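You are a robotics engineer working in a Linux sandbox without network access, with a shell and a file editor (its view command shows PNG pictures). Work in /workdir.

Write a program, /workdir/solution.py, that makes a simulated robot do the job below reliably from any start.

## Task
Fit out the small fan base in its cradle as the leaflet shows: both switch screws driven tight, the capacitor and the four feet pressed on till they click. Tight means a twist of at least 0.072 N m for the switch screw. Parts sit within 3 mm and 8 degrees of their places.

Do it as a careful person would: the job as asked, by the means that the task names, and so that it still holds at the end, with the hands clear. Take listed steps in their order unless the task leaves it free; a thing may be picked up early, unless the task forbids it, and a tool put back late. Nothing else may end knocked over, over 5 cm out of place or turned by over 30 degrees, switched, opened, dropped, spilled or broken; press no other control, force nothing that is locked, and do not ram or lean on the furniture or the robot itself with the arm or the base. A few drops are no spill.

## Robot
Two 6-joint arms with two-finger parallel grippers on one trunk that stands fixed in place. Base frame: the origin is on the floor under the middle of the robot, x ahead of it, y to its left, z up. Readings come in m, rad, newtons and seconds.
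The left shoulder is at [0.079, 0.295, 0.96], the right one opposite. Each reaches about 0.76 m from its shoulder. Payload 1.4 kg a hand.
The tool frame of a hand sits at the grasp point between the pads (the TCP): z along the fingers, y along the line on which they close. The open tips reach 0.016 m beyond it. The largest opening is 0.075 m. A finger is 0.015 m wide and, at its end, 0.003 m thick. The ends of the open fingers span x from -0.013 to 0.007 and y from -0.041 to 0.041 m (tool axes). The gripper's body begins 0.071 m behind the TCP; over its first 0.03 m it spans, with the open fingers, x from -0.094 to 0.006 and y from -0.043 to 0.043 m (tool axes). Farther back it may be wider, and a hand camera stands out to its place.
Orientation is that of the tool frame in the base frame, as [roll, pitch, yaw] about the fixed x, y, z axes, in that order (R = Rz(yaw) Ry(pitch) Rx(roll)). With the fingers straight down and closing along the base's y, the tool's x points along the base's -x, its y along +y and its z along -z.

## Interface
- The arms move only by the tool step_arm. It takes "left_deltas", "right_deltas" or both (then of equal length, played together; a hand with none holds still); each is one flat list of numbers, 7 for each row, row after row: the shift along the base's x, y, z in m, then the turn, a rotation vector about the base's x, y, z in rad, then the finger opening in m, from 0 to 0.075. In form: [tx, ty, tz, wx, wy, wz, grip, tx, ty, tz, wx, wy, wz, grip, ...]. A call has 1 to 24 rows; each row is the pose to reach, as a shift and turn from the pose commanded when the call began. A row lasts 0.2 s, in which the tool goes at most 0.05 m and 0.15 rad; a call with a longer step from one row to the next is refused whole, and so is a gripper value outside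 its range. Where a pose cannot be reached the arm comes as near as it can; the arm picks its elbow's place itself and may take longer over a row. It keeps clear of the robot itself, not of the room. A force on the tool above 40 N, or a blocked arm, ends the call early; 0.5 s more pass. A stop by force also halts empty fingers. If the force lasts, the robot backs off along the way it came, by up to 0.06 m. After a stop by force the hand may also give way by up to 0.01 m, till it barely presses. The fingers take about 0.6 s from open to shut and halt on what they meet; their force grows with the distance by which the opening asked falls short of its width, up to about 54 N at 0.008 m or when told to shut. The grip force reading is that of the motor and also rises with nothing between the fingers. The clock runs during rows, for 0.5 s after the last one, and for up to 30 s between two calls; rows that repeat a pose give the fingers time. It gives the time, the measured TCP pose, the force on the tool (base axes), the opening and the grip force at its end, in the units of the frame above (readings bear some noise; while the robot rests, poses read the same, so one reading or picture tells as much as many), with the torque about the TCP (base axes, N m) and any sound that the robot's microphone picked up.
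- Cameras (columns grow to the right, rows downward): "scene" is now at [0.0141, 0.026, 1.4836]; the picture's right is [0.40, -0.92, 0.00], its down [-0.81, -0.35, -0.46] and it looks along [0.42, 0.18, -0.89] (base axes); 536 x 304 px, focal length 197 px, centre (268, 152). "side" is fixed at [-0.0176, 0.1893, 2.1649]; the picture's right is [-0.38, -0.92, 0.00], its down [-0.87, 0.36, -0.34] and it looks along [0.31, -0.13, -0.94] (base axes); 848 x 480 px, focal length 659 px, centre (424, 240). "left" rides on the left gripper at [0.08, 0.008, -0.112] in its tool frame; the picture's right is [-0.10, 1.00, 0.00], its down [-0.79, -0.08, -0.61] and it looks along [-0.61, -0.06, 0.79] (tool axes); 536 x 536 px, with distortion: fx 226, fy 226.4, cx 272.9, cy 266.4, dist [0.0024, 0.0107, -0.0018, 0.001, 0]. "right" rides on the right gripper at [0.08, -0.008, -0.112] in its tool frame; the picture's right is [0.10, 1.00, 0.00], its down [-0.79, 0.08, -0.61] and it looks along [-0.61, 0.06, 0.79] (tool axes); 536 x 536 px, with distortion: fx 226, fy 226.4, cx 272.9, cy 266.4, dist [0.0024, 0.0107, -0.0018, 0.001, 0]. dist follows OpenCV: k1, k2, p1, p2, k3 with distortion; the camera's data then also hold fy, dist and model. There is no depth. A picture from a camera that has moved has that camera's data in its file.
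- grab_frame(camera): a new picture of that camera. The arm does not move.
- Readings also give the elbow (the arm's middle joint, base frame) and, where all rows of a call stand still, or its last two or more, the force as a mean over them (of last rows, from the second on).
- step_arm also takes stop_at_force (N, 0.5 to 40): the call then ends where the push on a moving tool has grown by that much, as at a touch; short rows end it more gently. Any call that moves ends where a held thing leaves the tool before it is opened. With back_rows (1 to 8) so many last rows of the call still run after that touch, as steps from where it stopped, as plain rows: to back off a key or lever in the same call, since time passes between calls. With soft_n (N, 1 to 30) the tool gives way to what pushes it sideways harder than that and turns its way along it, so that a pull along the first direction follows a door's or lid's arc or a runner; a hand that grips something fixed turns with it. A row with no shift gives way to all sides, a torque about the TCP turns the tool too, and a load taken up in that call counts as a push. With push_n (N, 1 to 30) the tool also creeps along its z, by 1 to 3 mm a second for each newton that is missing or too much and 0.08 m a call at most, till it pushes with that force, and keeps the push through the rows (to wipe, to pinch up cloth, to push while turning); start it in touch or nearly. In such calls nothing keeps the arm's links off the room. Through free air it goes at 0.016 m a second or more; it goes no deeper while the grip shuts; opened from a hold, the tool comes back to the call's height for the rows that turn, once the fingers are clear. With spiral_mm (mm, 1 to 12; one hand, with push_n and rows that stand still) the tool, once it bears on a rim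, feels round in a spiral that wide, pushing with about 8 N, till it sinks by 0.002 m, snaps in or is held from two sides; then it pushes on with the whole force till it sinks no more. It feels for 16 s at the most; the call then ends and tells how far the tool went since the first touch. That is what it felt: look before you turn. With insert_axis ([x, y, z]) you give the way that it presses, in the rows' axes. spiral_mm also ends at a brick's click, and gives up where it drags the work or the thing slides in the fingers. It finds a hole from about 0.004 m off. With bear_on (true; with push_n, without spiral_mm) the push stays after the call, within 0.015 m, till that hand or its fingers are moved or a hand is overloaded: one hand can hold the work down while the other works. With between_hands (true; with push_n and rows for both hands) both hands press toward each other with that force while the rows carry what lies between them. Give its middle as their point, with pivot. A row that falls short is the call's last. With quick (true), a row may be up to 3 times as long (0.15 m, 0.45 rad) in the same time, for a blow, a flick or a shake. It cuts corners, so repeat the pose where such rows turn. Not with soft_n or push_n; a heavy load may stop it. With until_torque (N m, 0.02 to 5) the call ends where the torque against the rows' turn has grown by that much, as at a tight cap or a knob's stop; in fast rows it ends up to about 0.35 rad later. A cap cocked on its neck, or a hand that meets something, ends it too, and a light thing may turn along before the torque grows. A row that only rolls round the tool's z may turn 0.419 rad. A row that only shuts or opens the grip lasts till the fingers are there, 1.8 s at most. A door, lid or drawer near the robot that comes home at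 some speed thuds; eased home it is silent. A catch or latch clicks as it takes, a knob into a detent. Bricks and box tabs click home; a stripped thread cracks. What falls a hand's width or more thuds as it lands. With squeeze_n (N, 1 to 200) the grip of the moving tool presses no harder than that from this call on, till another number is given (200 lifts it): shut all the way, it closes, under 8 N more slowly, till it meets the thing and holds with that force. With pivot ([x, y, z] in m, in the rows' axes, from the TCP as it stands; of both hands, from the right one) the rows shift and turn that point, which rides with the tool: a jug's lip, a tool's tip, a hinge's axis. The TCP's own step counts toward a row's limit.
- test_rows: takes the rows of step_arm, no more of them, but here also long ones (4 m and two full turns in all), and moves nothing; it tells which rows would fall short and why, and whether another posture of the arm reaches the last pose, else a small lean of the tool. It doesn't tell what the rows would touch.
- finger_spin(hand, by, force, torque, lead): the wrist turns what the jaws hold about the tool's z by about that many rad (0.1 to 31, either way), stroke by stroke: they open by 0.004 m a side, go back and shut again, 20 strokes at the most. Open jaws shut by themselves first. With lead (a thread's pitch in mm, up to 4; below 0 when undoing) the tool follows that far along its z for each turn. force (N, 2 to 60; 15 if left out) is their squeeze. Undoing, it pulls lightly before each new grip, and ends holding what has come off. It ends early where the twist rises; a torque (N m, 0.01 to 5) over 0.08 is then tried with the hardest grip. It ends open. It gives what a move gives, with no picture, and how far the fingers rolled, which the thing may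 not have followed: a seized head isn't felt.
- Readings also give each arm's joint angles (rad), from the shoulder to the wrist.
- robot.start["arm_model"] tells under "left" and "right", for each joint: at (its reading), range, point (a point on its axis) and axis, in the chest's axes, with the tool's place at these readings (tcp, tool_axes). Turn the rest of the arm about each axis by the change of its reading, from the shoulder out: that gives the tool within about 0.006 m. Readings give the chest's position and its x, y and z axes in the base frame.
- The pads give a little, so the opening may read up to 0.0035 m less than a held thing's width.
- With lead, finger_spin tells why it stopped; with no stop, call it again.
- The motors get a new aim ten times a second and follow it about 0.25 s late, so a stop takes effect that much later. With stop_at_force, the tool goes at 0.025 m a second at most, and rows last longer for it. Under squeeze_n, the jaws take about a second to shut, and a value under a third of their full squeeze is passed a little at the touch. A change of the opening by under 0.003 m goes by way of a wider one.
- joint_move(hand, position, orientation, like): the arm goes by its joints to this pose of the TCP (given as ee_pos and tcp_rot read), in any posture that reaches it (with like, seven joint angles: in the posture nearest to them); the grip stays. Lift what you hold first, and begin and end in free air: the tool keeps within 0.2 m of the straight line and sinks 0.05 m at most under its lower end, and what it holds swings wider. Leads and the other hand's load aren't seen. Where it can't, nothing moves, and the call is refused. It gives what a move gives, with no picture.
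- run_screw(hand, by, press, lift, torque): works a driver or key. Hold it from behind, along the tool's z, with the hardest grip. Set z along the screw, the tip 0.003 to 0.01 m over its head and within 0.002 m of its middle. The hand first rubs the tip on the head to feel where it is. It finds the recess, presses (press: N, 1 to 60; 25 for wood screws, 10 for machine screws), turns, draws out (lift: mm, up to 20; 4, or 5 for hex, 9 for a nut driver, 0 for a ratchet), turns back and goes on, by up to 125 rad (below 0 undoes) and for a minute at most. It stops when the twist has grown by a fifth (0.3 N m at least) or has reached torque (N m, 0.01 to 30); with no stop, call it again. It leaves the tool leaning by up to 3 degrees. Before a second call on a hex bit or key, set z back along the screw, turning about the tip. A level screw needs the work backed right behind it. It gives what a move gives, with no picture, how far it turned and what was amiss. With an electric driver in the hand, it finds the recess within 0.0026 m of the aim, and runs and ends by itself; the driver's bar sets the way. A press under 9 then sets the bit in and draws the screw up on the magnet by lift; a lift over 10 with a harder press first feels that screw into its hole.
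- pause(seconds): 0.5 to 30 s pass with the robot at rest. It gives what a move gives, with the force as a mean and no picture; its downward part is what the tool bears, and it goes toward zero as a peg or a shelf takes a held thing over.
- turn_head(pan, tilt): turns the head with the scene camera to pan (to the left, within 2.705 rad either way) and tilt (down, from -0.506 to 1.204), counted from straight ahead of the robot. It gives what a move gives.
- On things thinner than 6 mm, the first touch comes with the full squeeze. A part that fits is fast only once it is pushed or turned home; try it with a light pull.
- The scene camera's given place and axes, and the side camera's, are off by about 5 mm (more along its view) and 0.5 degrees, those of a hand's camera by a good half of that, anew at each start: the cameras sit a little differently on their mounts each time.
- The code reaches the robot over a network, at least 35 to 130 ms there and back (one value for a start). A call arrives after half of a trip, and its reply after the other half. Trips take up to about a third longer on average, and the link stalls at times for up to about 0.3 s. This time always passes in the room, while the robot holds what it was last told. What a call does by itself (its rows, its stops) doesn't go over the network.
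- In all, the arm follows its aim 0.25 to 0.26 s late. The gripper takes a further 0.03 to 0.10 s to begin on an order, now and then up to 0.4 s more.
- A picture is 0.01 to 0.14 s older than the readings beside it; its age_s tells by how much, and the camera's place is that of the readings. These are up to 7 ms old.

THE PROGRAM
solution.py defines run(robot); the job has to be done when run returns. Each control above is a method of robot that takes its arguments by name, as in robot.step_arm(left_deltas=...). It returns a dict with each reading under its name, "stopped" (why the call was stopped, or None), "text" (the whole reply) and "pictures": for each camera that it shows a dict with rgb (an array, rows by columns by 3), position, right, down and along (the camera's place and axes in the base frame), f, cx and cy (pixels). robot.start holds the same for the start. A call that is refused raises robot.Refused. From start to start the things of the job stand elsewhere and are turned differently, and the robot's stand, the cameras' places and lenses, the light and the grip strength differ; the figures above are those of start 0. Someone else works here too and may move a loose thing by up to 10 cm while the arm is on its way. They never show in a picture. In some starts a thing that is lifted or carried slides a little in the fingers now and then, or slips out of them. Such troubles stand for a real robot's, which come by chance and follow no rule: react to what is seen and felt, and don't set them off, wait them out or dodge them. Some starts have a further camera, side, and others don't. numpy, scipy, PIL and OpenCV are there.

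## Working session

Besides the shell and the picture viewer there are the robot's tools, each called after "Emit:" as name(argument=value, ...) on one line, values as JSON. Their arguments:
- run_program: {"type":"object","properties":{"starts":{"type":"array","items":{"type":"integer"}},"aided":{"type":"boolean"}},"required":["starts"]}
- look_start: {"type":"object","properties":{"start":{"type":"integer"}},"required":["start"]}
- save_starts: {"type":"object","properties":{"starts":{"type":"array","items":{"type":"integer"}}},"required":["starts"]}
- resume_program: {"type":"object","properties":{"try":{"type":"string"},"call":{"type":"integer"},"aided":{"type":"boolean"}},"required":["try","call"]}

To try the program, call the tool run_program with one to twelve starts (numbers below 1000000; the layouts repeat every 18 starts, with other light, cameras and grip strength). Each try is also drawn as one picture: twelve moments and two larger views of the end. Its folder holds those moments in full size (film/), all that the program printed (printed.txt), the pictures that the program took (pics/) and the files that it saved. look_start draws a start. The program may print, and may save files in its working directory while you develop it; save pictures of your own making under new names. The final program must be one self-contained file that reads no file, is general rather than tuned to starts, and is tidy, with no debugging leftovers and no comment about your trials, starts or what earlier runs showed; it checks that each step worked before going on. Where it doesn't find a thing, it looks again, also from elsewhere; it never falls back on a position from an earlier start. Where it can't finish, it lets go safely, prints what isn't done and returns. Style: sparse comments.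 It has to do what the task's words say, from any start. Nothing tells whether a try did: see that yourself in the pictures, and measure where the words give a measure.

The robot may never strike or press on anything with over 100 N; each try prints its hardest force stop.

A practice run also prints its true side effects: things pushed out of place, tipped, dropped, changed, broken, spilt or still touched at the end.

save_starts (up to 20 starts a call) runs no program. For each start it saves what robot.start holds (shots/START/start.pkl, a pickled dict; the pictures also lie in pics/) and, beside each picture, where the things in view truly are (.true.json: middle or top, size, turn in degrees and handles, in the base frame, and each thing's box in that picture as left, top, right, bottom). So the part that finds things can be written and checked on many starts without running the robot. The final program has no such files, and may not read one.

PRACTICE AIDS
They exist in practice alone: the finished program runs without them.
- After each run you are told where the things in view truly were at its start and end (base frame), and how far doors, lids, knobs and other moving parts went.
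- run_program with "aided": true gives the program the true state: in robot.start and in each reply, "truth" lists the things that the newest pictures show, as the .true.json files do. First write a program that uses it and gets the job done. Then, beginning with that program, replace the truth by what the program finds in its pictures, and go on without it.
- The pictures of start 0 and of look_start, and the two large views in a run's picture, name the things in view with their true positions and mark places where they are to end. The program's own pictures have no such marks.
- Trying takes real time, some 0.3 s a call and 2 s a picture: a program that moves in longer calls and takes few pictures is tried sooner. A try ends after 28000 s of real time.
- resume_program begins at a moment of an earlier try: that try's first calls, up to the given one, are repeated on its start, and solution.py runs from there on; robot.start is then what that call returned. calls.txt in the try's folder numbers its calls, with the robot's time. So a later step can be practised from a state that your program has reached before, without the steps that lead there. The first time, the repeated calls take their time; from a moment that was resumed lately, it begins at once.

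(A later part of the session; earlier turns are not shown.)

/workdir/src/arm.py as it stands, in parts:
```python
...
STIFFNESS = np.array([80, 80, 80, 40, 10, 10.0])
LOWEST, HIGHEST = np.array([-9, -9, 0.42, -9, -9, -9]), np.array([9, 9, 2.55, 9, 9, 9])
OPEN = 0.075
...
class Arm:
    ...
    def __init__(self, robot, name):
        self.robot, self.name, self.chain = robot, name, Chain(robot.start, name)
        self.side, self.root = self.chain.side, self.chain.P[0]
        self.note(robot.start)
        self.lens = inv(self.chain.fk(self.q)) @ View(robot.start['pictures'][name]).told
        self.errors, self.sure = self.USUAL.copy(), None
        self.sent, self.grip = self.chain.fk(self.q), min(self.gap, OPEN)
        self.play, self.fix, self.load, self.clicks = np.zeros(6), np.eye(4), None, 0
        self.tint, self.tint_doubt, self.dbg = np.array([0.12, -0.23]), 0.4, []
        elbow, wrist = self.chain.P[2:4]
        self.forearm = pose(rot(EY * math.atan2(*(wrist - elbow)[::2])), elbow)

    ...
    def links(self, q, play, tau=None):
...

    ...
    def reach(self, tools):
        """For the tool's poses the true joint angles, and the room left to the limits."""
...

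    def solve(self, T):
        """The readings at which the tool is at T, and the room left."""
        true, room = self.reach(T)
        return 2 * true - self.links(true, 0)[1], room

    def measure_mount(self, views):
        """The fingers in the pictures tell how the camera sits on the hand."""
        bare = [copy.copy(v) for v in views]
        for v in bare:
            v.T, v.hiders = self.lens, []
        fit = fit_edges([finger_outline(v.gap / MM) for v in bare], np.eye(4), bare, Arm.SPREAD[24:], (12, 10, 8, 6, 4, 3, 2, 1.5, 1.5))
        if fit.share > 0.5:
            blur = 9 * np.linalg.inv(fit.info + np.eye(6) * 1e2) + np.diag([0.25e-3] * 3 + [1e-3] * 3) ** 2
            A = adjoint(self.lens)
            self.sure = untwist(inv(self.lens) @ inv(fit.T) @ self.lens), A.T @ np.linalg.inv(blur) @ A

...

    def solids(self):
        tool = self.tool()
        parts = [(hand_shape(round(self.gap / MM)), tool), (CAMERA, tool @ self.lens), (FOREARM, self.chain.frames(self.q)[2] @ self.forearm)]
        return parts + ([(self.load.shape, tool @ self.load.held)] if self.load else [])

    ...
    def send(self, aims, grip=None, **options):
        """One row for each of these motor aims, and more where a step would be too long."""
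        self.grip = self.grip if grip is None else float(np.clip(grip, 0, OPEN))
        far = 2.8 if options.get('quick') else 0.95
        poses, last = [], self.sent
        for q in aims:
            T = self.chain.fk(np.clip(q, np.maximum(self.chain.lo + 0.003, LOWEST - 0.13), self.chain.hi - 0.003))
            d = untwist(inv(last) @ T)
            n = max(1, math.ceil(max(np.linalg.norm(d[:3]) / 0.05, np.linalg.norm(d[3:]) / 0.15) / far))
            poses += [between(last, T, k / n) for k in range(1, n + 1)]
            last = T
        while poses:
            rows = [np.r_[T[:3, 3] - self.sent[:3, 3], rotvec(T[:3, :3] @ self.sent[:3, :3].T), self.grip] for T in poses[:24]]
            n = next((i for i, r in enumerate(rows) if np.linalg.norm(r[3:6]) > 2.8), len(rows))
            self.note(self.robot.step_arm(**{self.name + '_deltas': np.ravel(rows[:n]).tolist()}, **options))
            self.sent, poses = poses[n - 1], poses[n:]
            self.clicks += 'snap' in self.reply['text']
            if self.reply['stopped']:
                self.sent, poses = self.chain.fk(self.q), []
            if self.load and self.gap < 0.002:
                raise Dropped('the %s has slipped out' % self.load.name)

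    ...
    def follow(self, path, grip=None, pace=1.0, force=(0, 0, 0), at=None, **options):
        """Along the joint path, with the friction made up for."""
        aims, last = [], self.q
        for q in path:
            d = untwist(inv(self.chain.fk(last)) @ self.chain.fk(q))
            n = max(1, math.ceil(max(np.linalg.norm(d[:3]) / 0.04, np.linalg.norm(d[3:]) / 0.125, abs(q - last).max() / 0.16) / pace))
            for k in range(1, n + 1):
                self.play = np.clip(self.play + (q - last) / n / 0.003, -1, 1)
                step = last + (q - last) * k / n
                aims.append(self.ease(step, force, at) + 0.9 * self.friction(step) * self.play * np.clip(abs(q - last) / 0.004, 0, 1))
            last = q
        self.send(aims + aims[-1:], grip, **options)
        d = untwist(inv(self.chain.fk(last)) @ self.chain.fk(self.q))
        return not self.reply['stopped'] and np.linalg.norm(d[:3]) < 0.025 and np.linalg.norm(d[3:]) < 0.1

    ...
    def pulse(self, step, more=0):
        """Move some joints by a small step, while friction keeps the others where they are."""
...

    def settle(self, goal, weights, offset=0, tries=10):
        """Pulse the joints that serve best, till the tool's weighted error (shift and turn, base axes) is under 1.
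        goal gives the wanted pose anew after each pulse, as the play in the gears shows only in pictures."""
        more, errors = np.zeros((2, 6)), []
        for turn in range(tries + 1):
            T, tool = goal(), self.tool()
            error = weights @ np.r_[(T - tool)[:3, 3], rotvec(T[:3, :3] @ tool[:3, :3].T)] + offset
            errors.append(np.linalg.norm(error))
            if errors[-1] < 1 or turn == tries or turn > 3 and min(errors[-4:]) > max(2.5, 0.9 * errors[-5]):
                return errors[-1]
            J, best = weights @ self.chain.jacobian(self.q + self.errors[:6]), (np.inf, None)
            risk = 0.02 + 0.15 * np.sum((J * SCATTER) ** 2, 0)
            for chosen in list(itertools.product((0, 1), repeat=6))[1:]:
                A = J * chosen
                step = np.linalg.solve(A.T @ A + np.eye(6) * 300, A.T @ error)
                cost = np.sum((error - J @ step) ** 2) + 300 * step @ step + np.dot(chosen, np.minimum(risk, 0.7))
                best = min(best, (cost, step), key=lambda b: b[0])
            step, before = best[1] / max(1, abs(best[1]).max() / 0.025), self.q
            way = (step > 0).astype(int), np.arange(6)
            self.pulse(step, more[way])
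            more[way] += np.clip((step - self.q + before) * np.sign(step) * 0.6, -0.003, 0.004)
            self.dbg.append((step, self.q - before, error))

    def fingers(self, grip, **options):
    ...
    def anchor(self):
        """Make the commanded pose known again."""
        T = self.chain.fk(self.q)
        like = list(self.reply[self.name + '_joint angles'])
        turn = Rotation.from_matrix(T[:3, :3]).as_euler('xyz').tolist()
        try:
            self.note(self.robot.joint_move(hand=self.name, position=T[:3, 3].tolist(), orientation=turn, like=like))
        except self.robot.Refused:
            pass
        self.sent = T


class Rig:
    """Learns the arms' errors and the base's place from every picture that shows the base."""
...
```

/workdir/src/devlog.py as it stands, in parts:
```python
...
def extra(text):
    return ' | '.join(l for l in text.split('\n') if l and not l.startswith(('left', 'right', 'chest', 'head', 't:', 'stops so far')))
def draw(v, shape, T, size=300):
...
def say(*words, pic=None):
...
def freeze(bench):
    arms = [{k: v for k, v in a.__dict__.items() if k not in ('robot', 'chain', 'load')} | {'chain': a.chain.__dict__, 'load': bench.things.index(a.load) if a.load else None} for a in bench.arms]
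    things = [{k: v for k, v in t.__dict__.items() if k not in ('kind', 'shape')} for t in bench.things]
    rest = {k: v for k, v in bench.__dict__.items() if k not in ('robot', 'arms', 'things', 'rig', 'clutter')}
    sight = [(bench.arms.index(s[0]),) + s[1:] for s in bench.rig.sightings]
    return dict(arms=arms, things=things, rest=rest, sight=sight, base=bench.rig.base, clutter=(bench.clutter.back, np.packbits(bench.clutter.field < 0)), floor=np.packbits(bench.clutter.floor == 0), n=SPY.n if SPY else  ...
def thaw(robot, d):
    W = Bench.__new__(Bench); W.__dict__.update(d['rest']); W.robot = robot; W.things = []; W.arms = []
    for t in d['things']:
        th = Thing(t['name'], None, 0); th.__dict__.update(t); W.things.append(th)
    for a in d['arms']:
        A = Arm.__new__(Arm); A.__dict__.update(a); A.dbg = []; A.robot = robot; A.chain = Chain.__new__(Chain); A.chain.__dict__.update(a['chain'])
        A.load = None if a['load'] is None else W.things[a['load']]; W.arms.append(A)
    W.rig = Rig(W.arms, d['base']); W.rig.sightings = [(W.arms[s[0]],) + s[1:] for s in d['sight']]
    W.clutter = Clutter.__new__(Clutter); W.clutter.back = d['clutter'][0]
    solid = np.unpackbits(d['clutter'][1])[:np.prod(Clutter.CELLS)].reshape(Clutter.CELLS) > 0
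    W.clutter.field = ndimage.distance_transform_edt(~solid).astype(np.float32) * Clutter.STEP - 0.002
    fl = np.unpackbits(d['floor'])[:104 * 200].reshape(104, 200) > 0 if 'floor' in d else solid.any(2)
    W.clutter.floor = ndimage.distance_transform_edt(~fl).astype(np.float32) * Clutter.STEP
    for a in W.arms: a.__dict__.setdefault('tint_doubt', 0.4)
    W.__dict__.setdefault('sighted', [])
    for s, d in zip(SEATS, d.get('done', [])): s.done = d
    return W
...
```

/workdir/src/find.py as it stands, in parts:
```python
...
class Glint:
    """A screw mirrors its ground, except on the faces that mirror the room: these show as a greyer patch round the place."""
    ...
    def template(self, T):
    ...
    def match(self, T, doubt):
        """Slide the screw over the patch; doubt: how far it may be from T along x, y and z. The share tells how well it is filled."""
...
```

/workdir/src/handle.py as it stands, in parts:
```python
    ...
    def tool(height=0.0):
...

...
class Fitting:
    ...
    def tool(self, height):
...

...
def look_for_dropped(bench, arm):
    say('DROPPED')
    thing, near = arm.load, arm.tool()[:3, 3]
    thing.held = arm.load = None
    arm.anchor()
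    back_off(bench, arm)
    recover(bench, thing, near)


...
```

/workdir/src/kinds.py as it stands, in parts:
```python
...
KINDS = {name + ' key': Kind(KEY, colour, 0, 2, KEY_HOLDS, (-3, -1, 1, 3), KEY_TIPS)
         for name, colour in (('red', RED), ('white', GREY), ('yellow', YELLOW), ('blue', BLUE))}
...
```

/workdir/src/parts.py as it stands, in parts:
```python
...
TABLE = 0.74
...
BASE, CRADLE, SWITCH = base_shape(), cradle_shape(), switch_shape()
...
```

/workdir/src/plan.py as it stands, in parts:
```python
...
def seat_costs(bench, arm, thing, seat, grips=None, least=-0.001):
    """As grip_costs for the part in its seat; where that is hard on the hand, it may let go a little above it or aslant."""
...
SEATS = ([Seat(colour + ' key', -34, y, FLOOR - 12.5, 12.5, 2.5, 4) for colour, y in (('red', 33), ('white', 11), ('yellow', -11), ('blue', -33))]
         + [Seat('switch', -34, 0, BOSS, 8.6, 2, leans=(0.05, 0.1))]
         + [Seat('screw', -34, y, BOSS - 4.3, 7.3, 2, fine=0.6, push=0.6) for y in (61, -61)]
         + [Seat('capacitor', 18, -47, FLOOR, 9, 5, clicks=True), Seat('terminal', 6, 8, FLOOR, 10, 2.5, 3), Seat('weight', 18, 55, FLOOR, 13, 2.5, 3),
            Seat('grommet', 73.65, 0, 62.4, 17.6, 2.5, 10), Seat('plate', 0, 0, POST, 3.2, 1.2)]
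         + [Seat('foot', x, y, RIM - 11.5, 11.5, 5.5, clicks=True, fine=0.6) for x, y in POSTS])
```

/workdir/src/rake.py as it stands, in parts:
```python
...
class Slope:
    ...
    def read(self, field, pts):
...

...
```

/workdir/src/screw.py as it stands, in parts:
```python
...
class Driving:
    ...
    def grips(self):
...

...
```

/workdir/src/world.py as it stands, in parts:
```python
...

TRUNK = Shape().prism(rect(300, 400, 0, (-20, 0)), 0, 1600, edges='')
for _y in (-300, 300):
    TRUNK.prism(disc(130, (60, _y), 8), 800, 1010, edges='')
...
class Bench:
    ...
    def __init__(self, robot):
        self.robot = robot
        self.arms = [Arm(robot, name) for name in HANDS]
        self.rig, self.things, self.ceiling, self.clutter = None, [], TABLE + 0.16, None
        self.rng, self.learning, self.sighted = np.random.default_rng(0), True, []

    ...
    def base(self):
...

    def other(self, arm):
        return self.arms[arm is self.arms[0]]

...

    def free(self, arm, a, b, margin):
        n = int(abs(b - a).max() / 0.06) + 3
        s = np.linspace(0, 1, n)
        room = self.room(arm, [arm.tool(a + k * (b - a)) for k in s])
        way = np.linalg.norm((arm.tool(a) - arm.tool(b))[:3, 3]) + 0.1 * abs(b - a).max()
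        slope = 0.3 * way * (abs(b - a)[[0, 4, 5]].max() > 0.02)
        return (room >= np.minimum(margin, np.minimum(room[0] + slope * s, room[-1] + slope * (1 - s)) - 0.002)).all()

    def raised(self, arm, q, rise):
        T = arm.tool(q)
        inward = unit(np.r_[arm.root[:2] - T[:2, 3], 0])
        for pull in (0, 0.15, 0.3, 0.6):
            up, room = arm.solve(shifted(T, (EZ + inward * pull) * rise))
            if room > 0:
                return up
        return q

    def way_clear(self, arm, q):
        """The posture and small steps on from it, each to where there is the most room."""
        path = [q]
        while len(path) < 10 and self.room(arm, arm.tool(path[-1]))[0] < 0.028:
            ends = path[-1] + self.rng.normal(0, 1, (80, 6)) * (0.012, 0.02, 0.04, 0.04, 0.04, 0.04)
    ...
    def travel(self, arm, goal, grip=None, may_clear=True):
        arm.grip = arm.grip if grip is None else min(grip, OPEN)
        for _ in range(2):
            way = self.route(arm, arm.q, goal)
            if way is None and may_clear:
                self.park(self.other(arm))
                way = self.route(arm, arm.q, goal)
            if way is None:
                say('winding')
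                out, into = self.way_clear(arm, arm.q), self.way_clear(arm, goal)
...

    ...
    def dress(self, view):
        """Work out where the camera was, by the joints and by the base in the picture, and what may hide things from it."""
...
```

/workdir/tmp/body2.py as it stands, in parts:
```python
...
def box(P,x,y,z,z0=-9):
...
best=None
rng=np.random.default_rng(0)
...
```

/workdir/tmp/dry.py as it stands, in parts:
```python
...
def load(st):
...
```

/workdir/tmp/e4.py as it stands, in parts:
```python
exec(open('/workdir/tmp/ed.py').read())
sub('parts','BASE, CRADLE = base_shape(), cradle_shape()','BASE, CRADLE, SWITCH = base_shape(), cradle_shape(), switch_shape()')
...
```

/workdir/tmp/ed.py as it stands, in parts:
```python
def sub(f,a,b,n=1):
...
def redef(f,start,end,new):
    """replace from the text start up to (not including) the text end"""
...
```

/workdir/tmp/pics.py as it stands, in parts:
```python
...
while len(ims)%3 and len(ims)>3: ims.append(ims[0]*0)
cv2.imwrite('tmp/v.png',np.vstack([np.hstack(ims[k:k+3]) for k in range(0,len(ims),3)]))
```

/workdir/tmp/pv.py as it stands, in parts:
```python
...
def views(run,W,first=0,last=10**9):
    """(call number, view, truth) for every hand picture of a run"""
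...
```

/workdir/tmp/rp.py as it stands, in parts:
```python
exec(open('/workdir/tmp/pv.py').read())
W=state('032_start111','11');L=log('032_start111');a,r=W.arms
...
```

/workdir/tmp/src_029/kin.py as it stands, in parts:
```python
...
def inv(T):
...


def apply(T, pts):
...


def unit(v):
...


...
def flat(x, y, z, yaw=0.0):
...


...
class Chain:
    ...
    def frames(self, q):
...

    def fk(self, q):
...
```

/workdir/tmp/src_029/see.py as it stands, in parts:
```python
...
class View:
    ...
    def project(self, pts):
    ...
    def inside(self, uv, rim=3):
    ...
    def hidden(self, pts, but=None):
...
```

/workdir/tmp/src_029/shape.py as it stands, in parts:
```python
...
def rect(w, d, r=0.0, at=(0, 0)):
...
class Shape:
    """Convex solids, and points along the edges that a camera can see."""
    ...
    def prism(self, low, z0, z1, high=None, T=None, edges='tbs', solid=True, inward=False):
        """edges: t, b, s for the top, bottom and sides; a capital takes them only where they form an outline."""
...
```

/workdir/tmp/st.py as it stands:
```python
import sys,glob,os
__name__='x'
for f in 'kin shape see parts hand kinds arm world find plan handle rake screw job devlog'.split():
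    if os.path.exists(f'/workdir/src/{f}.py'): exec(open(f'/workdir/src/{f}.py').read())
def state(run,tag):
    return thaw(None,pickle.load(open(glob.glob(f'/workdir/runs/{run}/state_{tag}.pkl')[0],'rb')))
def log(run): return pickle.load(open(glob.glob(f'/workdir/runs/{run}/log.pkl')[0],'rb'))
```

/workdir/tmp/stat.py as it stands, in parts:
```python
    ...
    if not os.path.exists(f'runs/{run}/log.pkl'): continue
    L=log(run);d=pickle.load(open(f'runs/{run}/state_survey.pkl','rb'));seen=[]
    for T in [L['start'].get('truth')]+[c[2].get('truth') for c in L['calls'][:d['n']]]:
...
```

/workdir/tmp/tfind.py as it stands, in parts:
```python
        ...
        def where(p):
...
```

```bash
cd /workdir && cat >> tmp/body2.py <<'E'
print()
def pts(c,q):
    F=c.frames(q);T=F[-1]@c.home;e=apply(F[1],c.P[2]);w=apply(F[4],c.wrist)
    return np.array([e,(e+w)/2,w,apply(T,(0.08,0,-0.112)),apply(T,(-0.044,0,-0.09)),T[:3,3]])*(1,c.side,1)
Bd=np.array([pts(ch,(Q[k]+Q[k-1])/2) for ch,Q,k in D if k<24]);Fr=np.array([pts(ch,Q[j]) for ch,Q,k in D for j in range(k-1,-1,-3)]);Hit=np.array([pts(ch,Q[j]) for ch,Q,k in D for j in range(k,24,3)])
def dist(P,p,all=False):
    A=np.hypot(np.maximum(P[...,0]-p[0],0),P[...,1])-p[1]
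    B=box(P,p[2],p[3],p[4])
    d=np.stack([A,B],-1)-p[5:,None]
    return d if all else d.min((-1,-2))
p0=np.array([0.1,0.03,0.15,0.3,0.88,0.06,0.05,0.05,0.03,0.06,0.02]);best=None
for t in range(40):
    r=least_squares(lambda p:np.r_[dist(Bd,p),np.minimum(0,dist(Fr,p)),np.maximum(0,dist(Hit,p)),(p-p0)*0.08],p0+rng.normal(0,0.035,11)*(t>0),loss='soft_l1',f_scale=0.01)
    if best is None or r.cost<best.cost: best=r
p=best.x;print(np.round(p*1e3).tolist(),best.cost)
d=dist(Bd,p);print(np.percentile(d*1e3,[0,5,25,50,75,95,100]).round().tolist(),'free wrong',np.mean(dist(Fr,p)<0),'hit wrong',np.mean(dist(Hit,p)>0))
print(collections.Counter(map(int,dist(Bd,p,True).reshape(len(Bd),-1).argmin(1))))
for q,ch in (([1.11,0.43,2.22,0.37,1.76,-1.8],c),([0.87,0.39,2.12,0.36,1.95,0.83],c),([0.96,0.42,2.08,0.36,1.92,0.78],c),([1.2,0.81,1.25,1.31,2.47,1.78],c),([1.01,0.38,2.06,0.31,1.98,0.95],c2)): print(round(dist(pts(ch,np.array(q)),p)*1e3),end=' ')
E
python tmp/body2.py | tail -4
```

```text
[-116.0, 113.0, 180.0, 306.0, 879.0, 113.0, 82.0, 13.0, 0.0, 51.0, 6.0] 0.009588991165050428
[-35.0, -21.0, -7.0, 0.0, 8.0, 18.0, 28.0] free wrong 0.04412811387900356 hit wrong 0.14797136038186157
Counter({11: 53, 9: 45, 7: 27, 6: 7, 0: 6, 3: 2})
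-18 7 -12 6 -2 
```

```bash
cd /workdir && cat tmp/ed.py && mkdir -p bak && cp -r src bak/src_032 && cat > tmp/p1.py <<'E'
exec(open('/workdir/tmp/ed.py').read())
sub('arm',"np.array([-9, -9, 0.42, -9, -9, -9]), np.array([9, 9, 2.55, 9, 9, 9])","np.array([-9, -9, 0.53, -9, -9, -9]), np.array([1.15, 9, 2.55, 9, 9, 9])")
sub('arm',"self.play, self.fix, self.load, self.clicks = np.zeros(6), np.eye(4), None, 0",
 "self.play, self.fix, self.load, self.clicks = np.zeros(6), np.eye(4), None, 0\n        self.partner, self.adrift, self.halted = None, True, False")
redef('arm','    def solve(','    def measure_mount','''    def solve(self, T):
        """The readings at which the tool is at T, and the room left. Out of reach, the hand stays at its height and comes nearer."""
        true, room = self.reach(T)
        if true[2] < LOWEST[2] - 0.08:
            nearer = np.tile(T, (150, 1, 1))
            nearer[:, :3, 3] += np.outer(np.arange(150) * 0.002, unit(np.r_[(self.root - apply(T, self.chain.wrist_in_tool))[:2], 0]))
            options = self.reach(nearer)[0]
            true = options[np.argmax(options[:, 2] > LOWEST[2] - 0.08)]
        return 2 * true - self.links(true, 0)[1], room

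''')
sub('arm',"""        far = 2.8 if options.get('quick') else 0.95
""","""        if self.adrift:
            self.anchor()
        far = 2.8 if options.get('quick') else 0.95
""")
sub('arm',"np.maximum(self.chain.lo + 0.003, LOWEST - 0.13)","np.maximum(self.chain.lo + 0.003, LOWEST - 0.2)")
sub('arm',"""            if self.reply['stopped']:
                self.sent, poses = self.chain.fk(self.q), []
""","""            self.halted = bool(self.reply['stopped']) or 'out of reach' in self.reply['text']
            if self.halted:
                self.adrift, self.partner.adrift, poses = True, True, []
""")
sub('arm',"return not self.reply['stopped'] and np","return not self.halted and np")
sub('arm',"""        \"\"\"Make the commanded pose known again.\"\"\"
        T = self.chain.fk(self.q)
""","""        \"\"\"Make the commanded pose known again: a stop resets it for both arms.\"\"\"
        T, self.adrift = self.chain.fk(self.q), False
""")
sub('arm',"""            self.pulse(step, more[way])
""","""            self.pulse(step, more[way])
            if self.halted:
                return 9.0
""")
sub('world',"""TRUNK = Shape().prism(rect(300, 400, 0, (-20, 0)), 0, 1600, edges='')
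""","""TRUNK = Shape().prism(rect(300, 400, 0, (-20, 0)), 0, 1600, edges='').prism(rect(350, 600), 0, 878, edges='')
""")
sub('world',"""        self.rig, self.things, self.ceiling""","""        self.arms[0].partner, self.arms[1].partner = self.arms[::-1]
        self.rig, self.things, self.ceiling""")
redef('world','    def other(','    def solids','')
for f in 'world find plan handle rake screw job'.split():
    import re
    p=f'/workdir/src/{f}.py';s=open(p).read()
    s=re.sub(r'(?:self\.bench|bench|self)\.other\(([\w.]+)\)',r'\1.partner',s);open(p,'w').write(s)
sub('world',"""            other = arm.partner
            solids += other.solids()
""","""            solids += arm.partner.solids()
""")
redef('world','    def free(','    def raised','''    def free(self, arm, a, b, margin):
        """Whether the joints' straight way keeps the margin; near its ends it may be as tight as they are."""
        way = np.linalg.norm((arm.tool(a) - arm.tool(b))[:3, 3]) + 0.1 * abs(b - a).max()
        slope = 0.3 * way * (abs(b - a)[[0, 4, 5]].max() > 0.02)

        def room(s):
            return self.room(arm, [arm.tool(a + k * (b - a)) for k in s])

        s = np.linspace(0, 1, int(abs(b - a).max() / 0.06) + 3)
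        coarse = room(s)

        def needed(s):
            return np.minimum(margin, np.minimum(coarse[0] + np.where(coarse[0] < 0, 0.3 * way, slope) * s, coarse[-1] + slope * (1 - s)) - 0.002)

        if (coarse < needed(s)).any():
            return False
        tight = s[:-1][np.minimum(coarse[:-1], coarse[1:]) < 0.03]
        between_ = (tight[:, None] + s[1] * np.array([0.25, 0.5, 0.75])).ravel()
        return not len(tight) or (room(between_) >= needed(between_) - 0.003).all()

''')
sub('world',"""        arm.grip = arm.grip if grip is None else min(grip, OPEN)
        for _ in range(2):
""","""        arm.grip = arm.grip if grip is None else min(grip, OPEN)
        if self.room(arm, arm.tool(goal), alone=True)[0] < 0.001:
            say('goal blocked')
            return False
        for _ in range(2):
""")
sub('world',"""            arm.anchor()
            if may_clear:""","""            arm.adrift = True
            if may_clear:""")
sub('find',"        arm.anchor()\n","")
sub('handle',"    arm.anchor()\n","")
sub('screw',"                    arm.anchor()\n","")
sub('job',"    arm.anchor()\n","    arm.adrift = True\n")
sub('devlog',"if k not in ('robot', 'chain', 'load')","if k not in ('robot', 'chain', 'load', 'partner')")
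sub('devlog',"    W.rig = Rig(","    W.arms[0].partner, W.arms[1].partner = W.arms[::-1]\n    for a in W.arms: a.adrift = a.halted = False\n    W.rig = Rig(")
sub('devlog',"if l and not l.startswith(('left', 'right', 'chest', 'head', 't:', 'stops so far')))","if l and ('out of reach' in l or not l.startswith(('left', 'right', 'chest', 'head', 't:', 'stops so far'))))")
E
python tmp/p1.py; grep -n "other(" src/*.py; cat > tmp/seats.py <<'E'
exec(open('/workdir/tmp/dry.py').read().split("if __name__")[0])
for st in range(18):
    W=load(st);out=[]
    for i,s in enumerate(SEATS):
        t=next(t for t in W.things if t.name==s.name and not t.fitted);T=t.T;t.T=None
        best=None
        for a in W.arms:
            c,tools,_=seat_costs(W,a,t,s);c=c+t.kind.grips[2];g=c.argmin()
            if best is None or c[g]<best[0]: best=(c[g],a.reach(tools[g])[0][2],a.name[0])
        if best[0]>3.5 or best[1]<0.75: out.append('%d:%.1f/%.2f%s'%(i,*best))
        t.T=W.base@s.T;t.fitted=True
    print(st,' '.join(out),flush=True)
E
python tmp/seats.py
```

```text
def sub(f,a,b,n=1):
    f='/workdir/src/'+f+'.py' if '/' not in f else f
    s=open(f).read();assert s.count(a)>=1,(f,a);open(f,'w').write(s.replace(a,b) if n==0 else s.replace(a,b,n))
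def redef(f,start,end,new):
    """replace from the text start up to (not including) the text end"""
    f='/workdir/src/'+f+'.py';s=open(f).read();i=s.index(start);j=s.index(end,i+1) if end else len(s);open(f,'w').write(s[:i]+new+s[j:])
0 
1 
2 
3 
4 
5 0:4.8/0.64l 3:6.3/0.98l 4:2.4/0.67l 7:2.9/0.65r 10:6.7/0.55l
6 10:1.5/0.66l
7 10:3.6/0.94l
8 
9 
10 0:5.9/0.86l 3:6.3/0.83l 4:3.0/0.73l 7:2.4/0.72l 10:5.0/0.66l 13:8.3/0.87r
11 
12 
13 0:1.7/0.70l 3:2.1/0.68l 4:1.1/0.70l 10:3.7/1.03l
14 
15 
16 
17 10:3.6/0.92l
```

```bash
cd /workdir && cat > tmp/sc.py <<'E'
exec(open('/workdir/tmp/pv.py').read())
rows=[]
for run in ('032_start114','032_start115','032_start121','032_start123','032_start109'):
    W=state(run,'survey');n1=pickle.load(open(f'runs/{run}/state_survey.pkl','rb'))['n']
    S=[t for t in W.things if t.name=='screw'];V=[v for n,v,tr in views(run,W,0,n1)]
    for s in S[:1] if run[-3:]!='114' else S:
        at=s.at;T=s.T;s.T=None
        for v in V: W.dress(v);v.hiders+=[(BASE,W.base,0),(CRADLE,W.base,0)]
        vs=sorted([v for v in V if v.inside(v.project(at))[0] and apply(inv(v.T),at)[2]>0.05 and not v.hidden(at[None])[0]],key=lambda v:math.dist(v.T[:3,3],at))[:3]
        row=[];txt=[]
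        for v in vs:
            g=Glint(v,at,0.004);c=g.corner.astype(int);im=np.zeros((g.size,g.size,3),np.uint8);p=v.rgb[max(c[1],0):c[1]+g.size,max(c[0],0):c[0]+g.size];im[:p.shape[0],:p.shape[1]]=p
            ts=[g.template(flat(at[0],at[1],TABLE)@KINDS['screw'].rests[r])[0] for r in (0,2)]
            txt.append([round(float(g.match(flat(at[0],at[1],TABLE)@KINDS['screw'].rests[r],(0.004,0.004,0.0003)).score)) for r in (0,2)])
            f=lambda a:cv2.resize(np.repeat((np.clip(a,0,1)*255).astype(np.uint8)[...,None],3,2),(110,110),interpolation=cv2.INTER_CUBIC)
            row+=[cv2.resize(im[...,::-1],(110,110),interpolation=cv2.INTER_CUBIC)[::-1,::-1],f(g.field+0.45)[::-1,::-1]]+[f(np.pad(t,(g.size-len(t))//2))[::-1,::-1] for t in ts]
        while len(row)<12: row.append(row[0]*0)
        rows.append(np.hstack(row));print(run,s.rest,txt);s.T=T
cv2.imwrite('tmp/v.png',np.vstack(rows))
E
python tmp/sc.py
```

```text
032_start114 2 [[21, 32], [21, 32], [21, 25]]
032_start114 2 [[20, 28], [20, 29], [17, 21]]
032_start115 2 [[21, 30], [20, 27], [20, 30]]
032_start121 1 [[28, 26], [21, 20], [24, 29]]
032_start123 2 [[21, 31], [21, 29], [22, 27]]
032_start109 0 [[27, 18], [9, 4], [21, 16]]
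```

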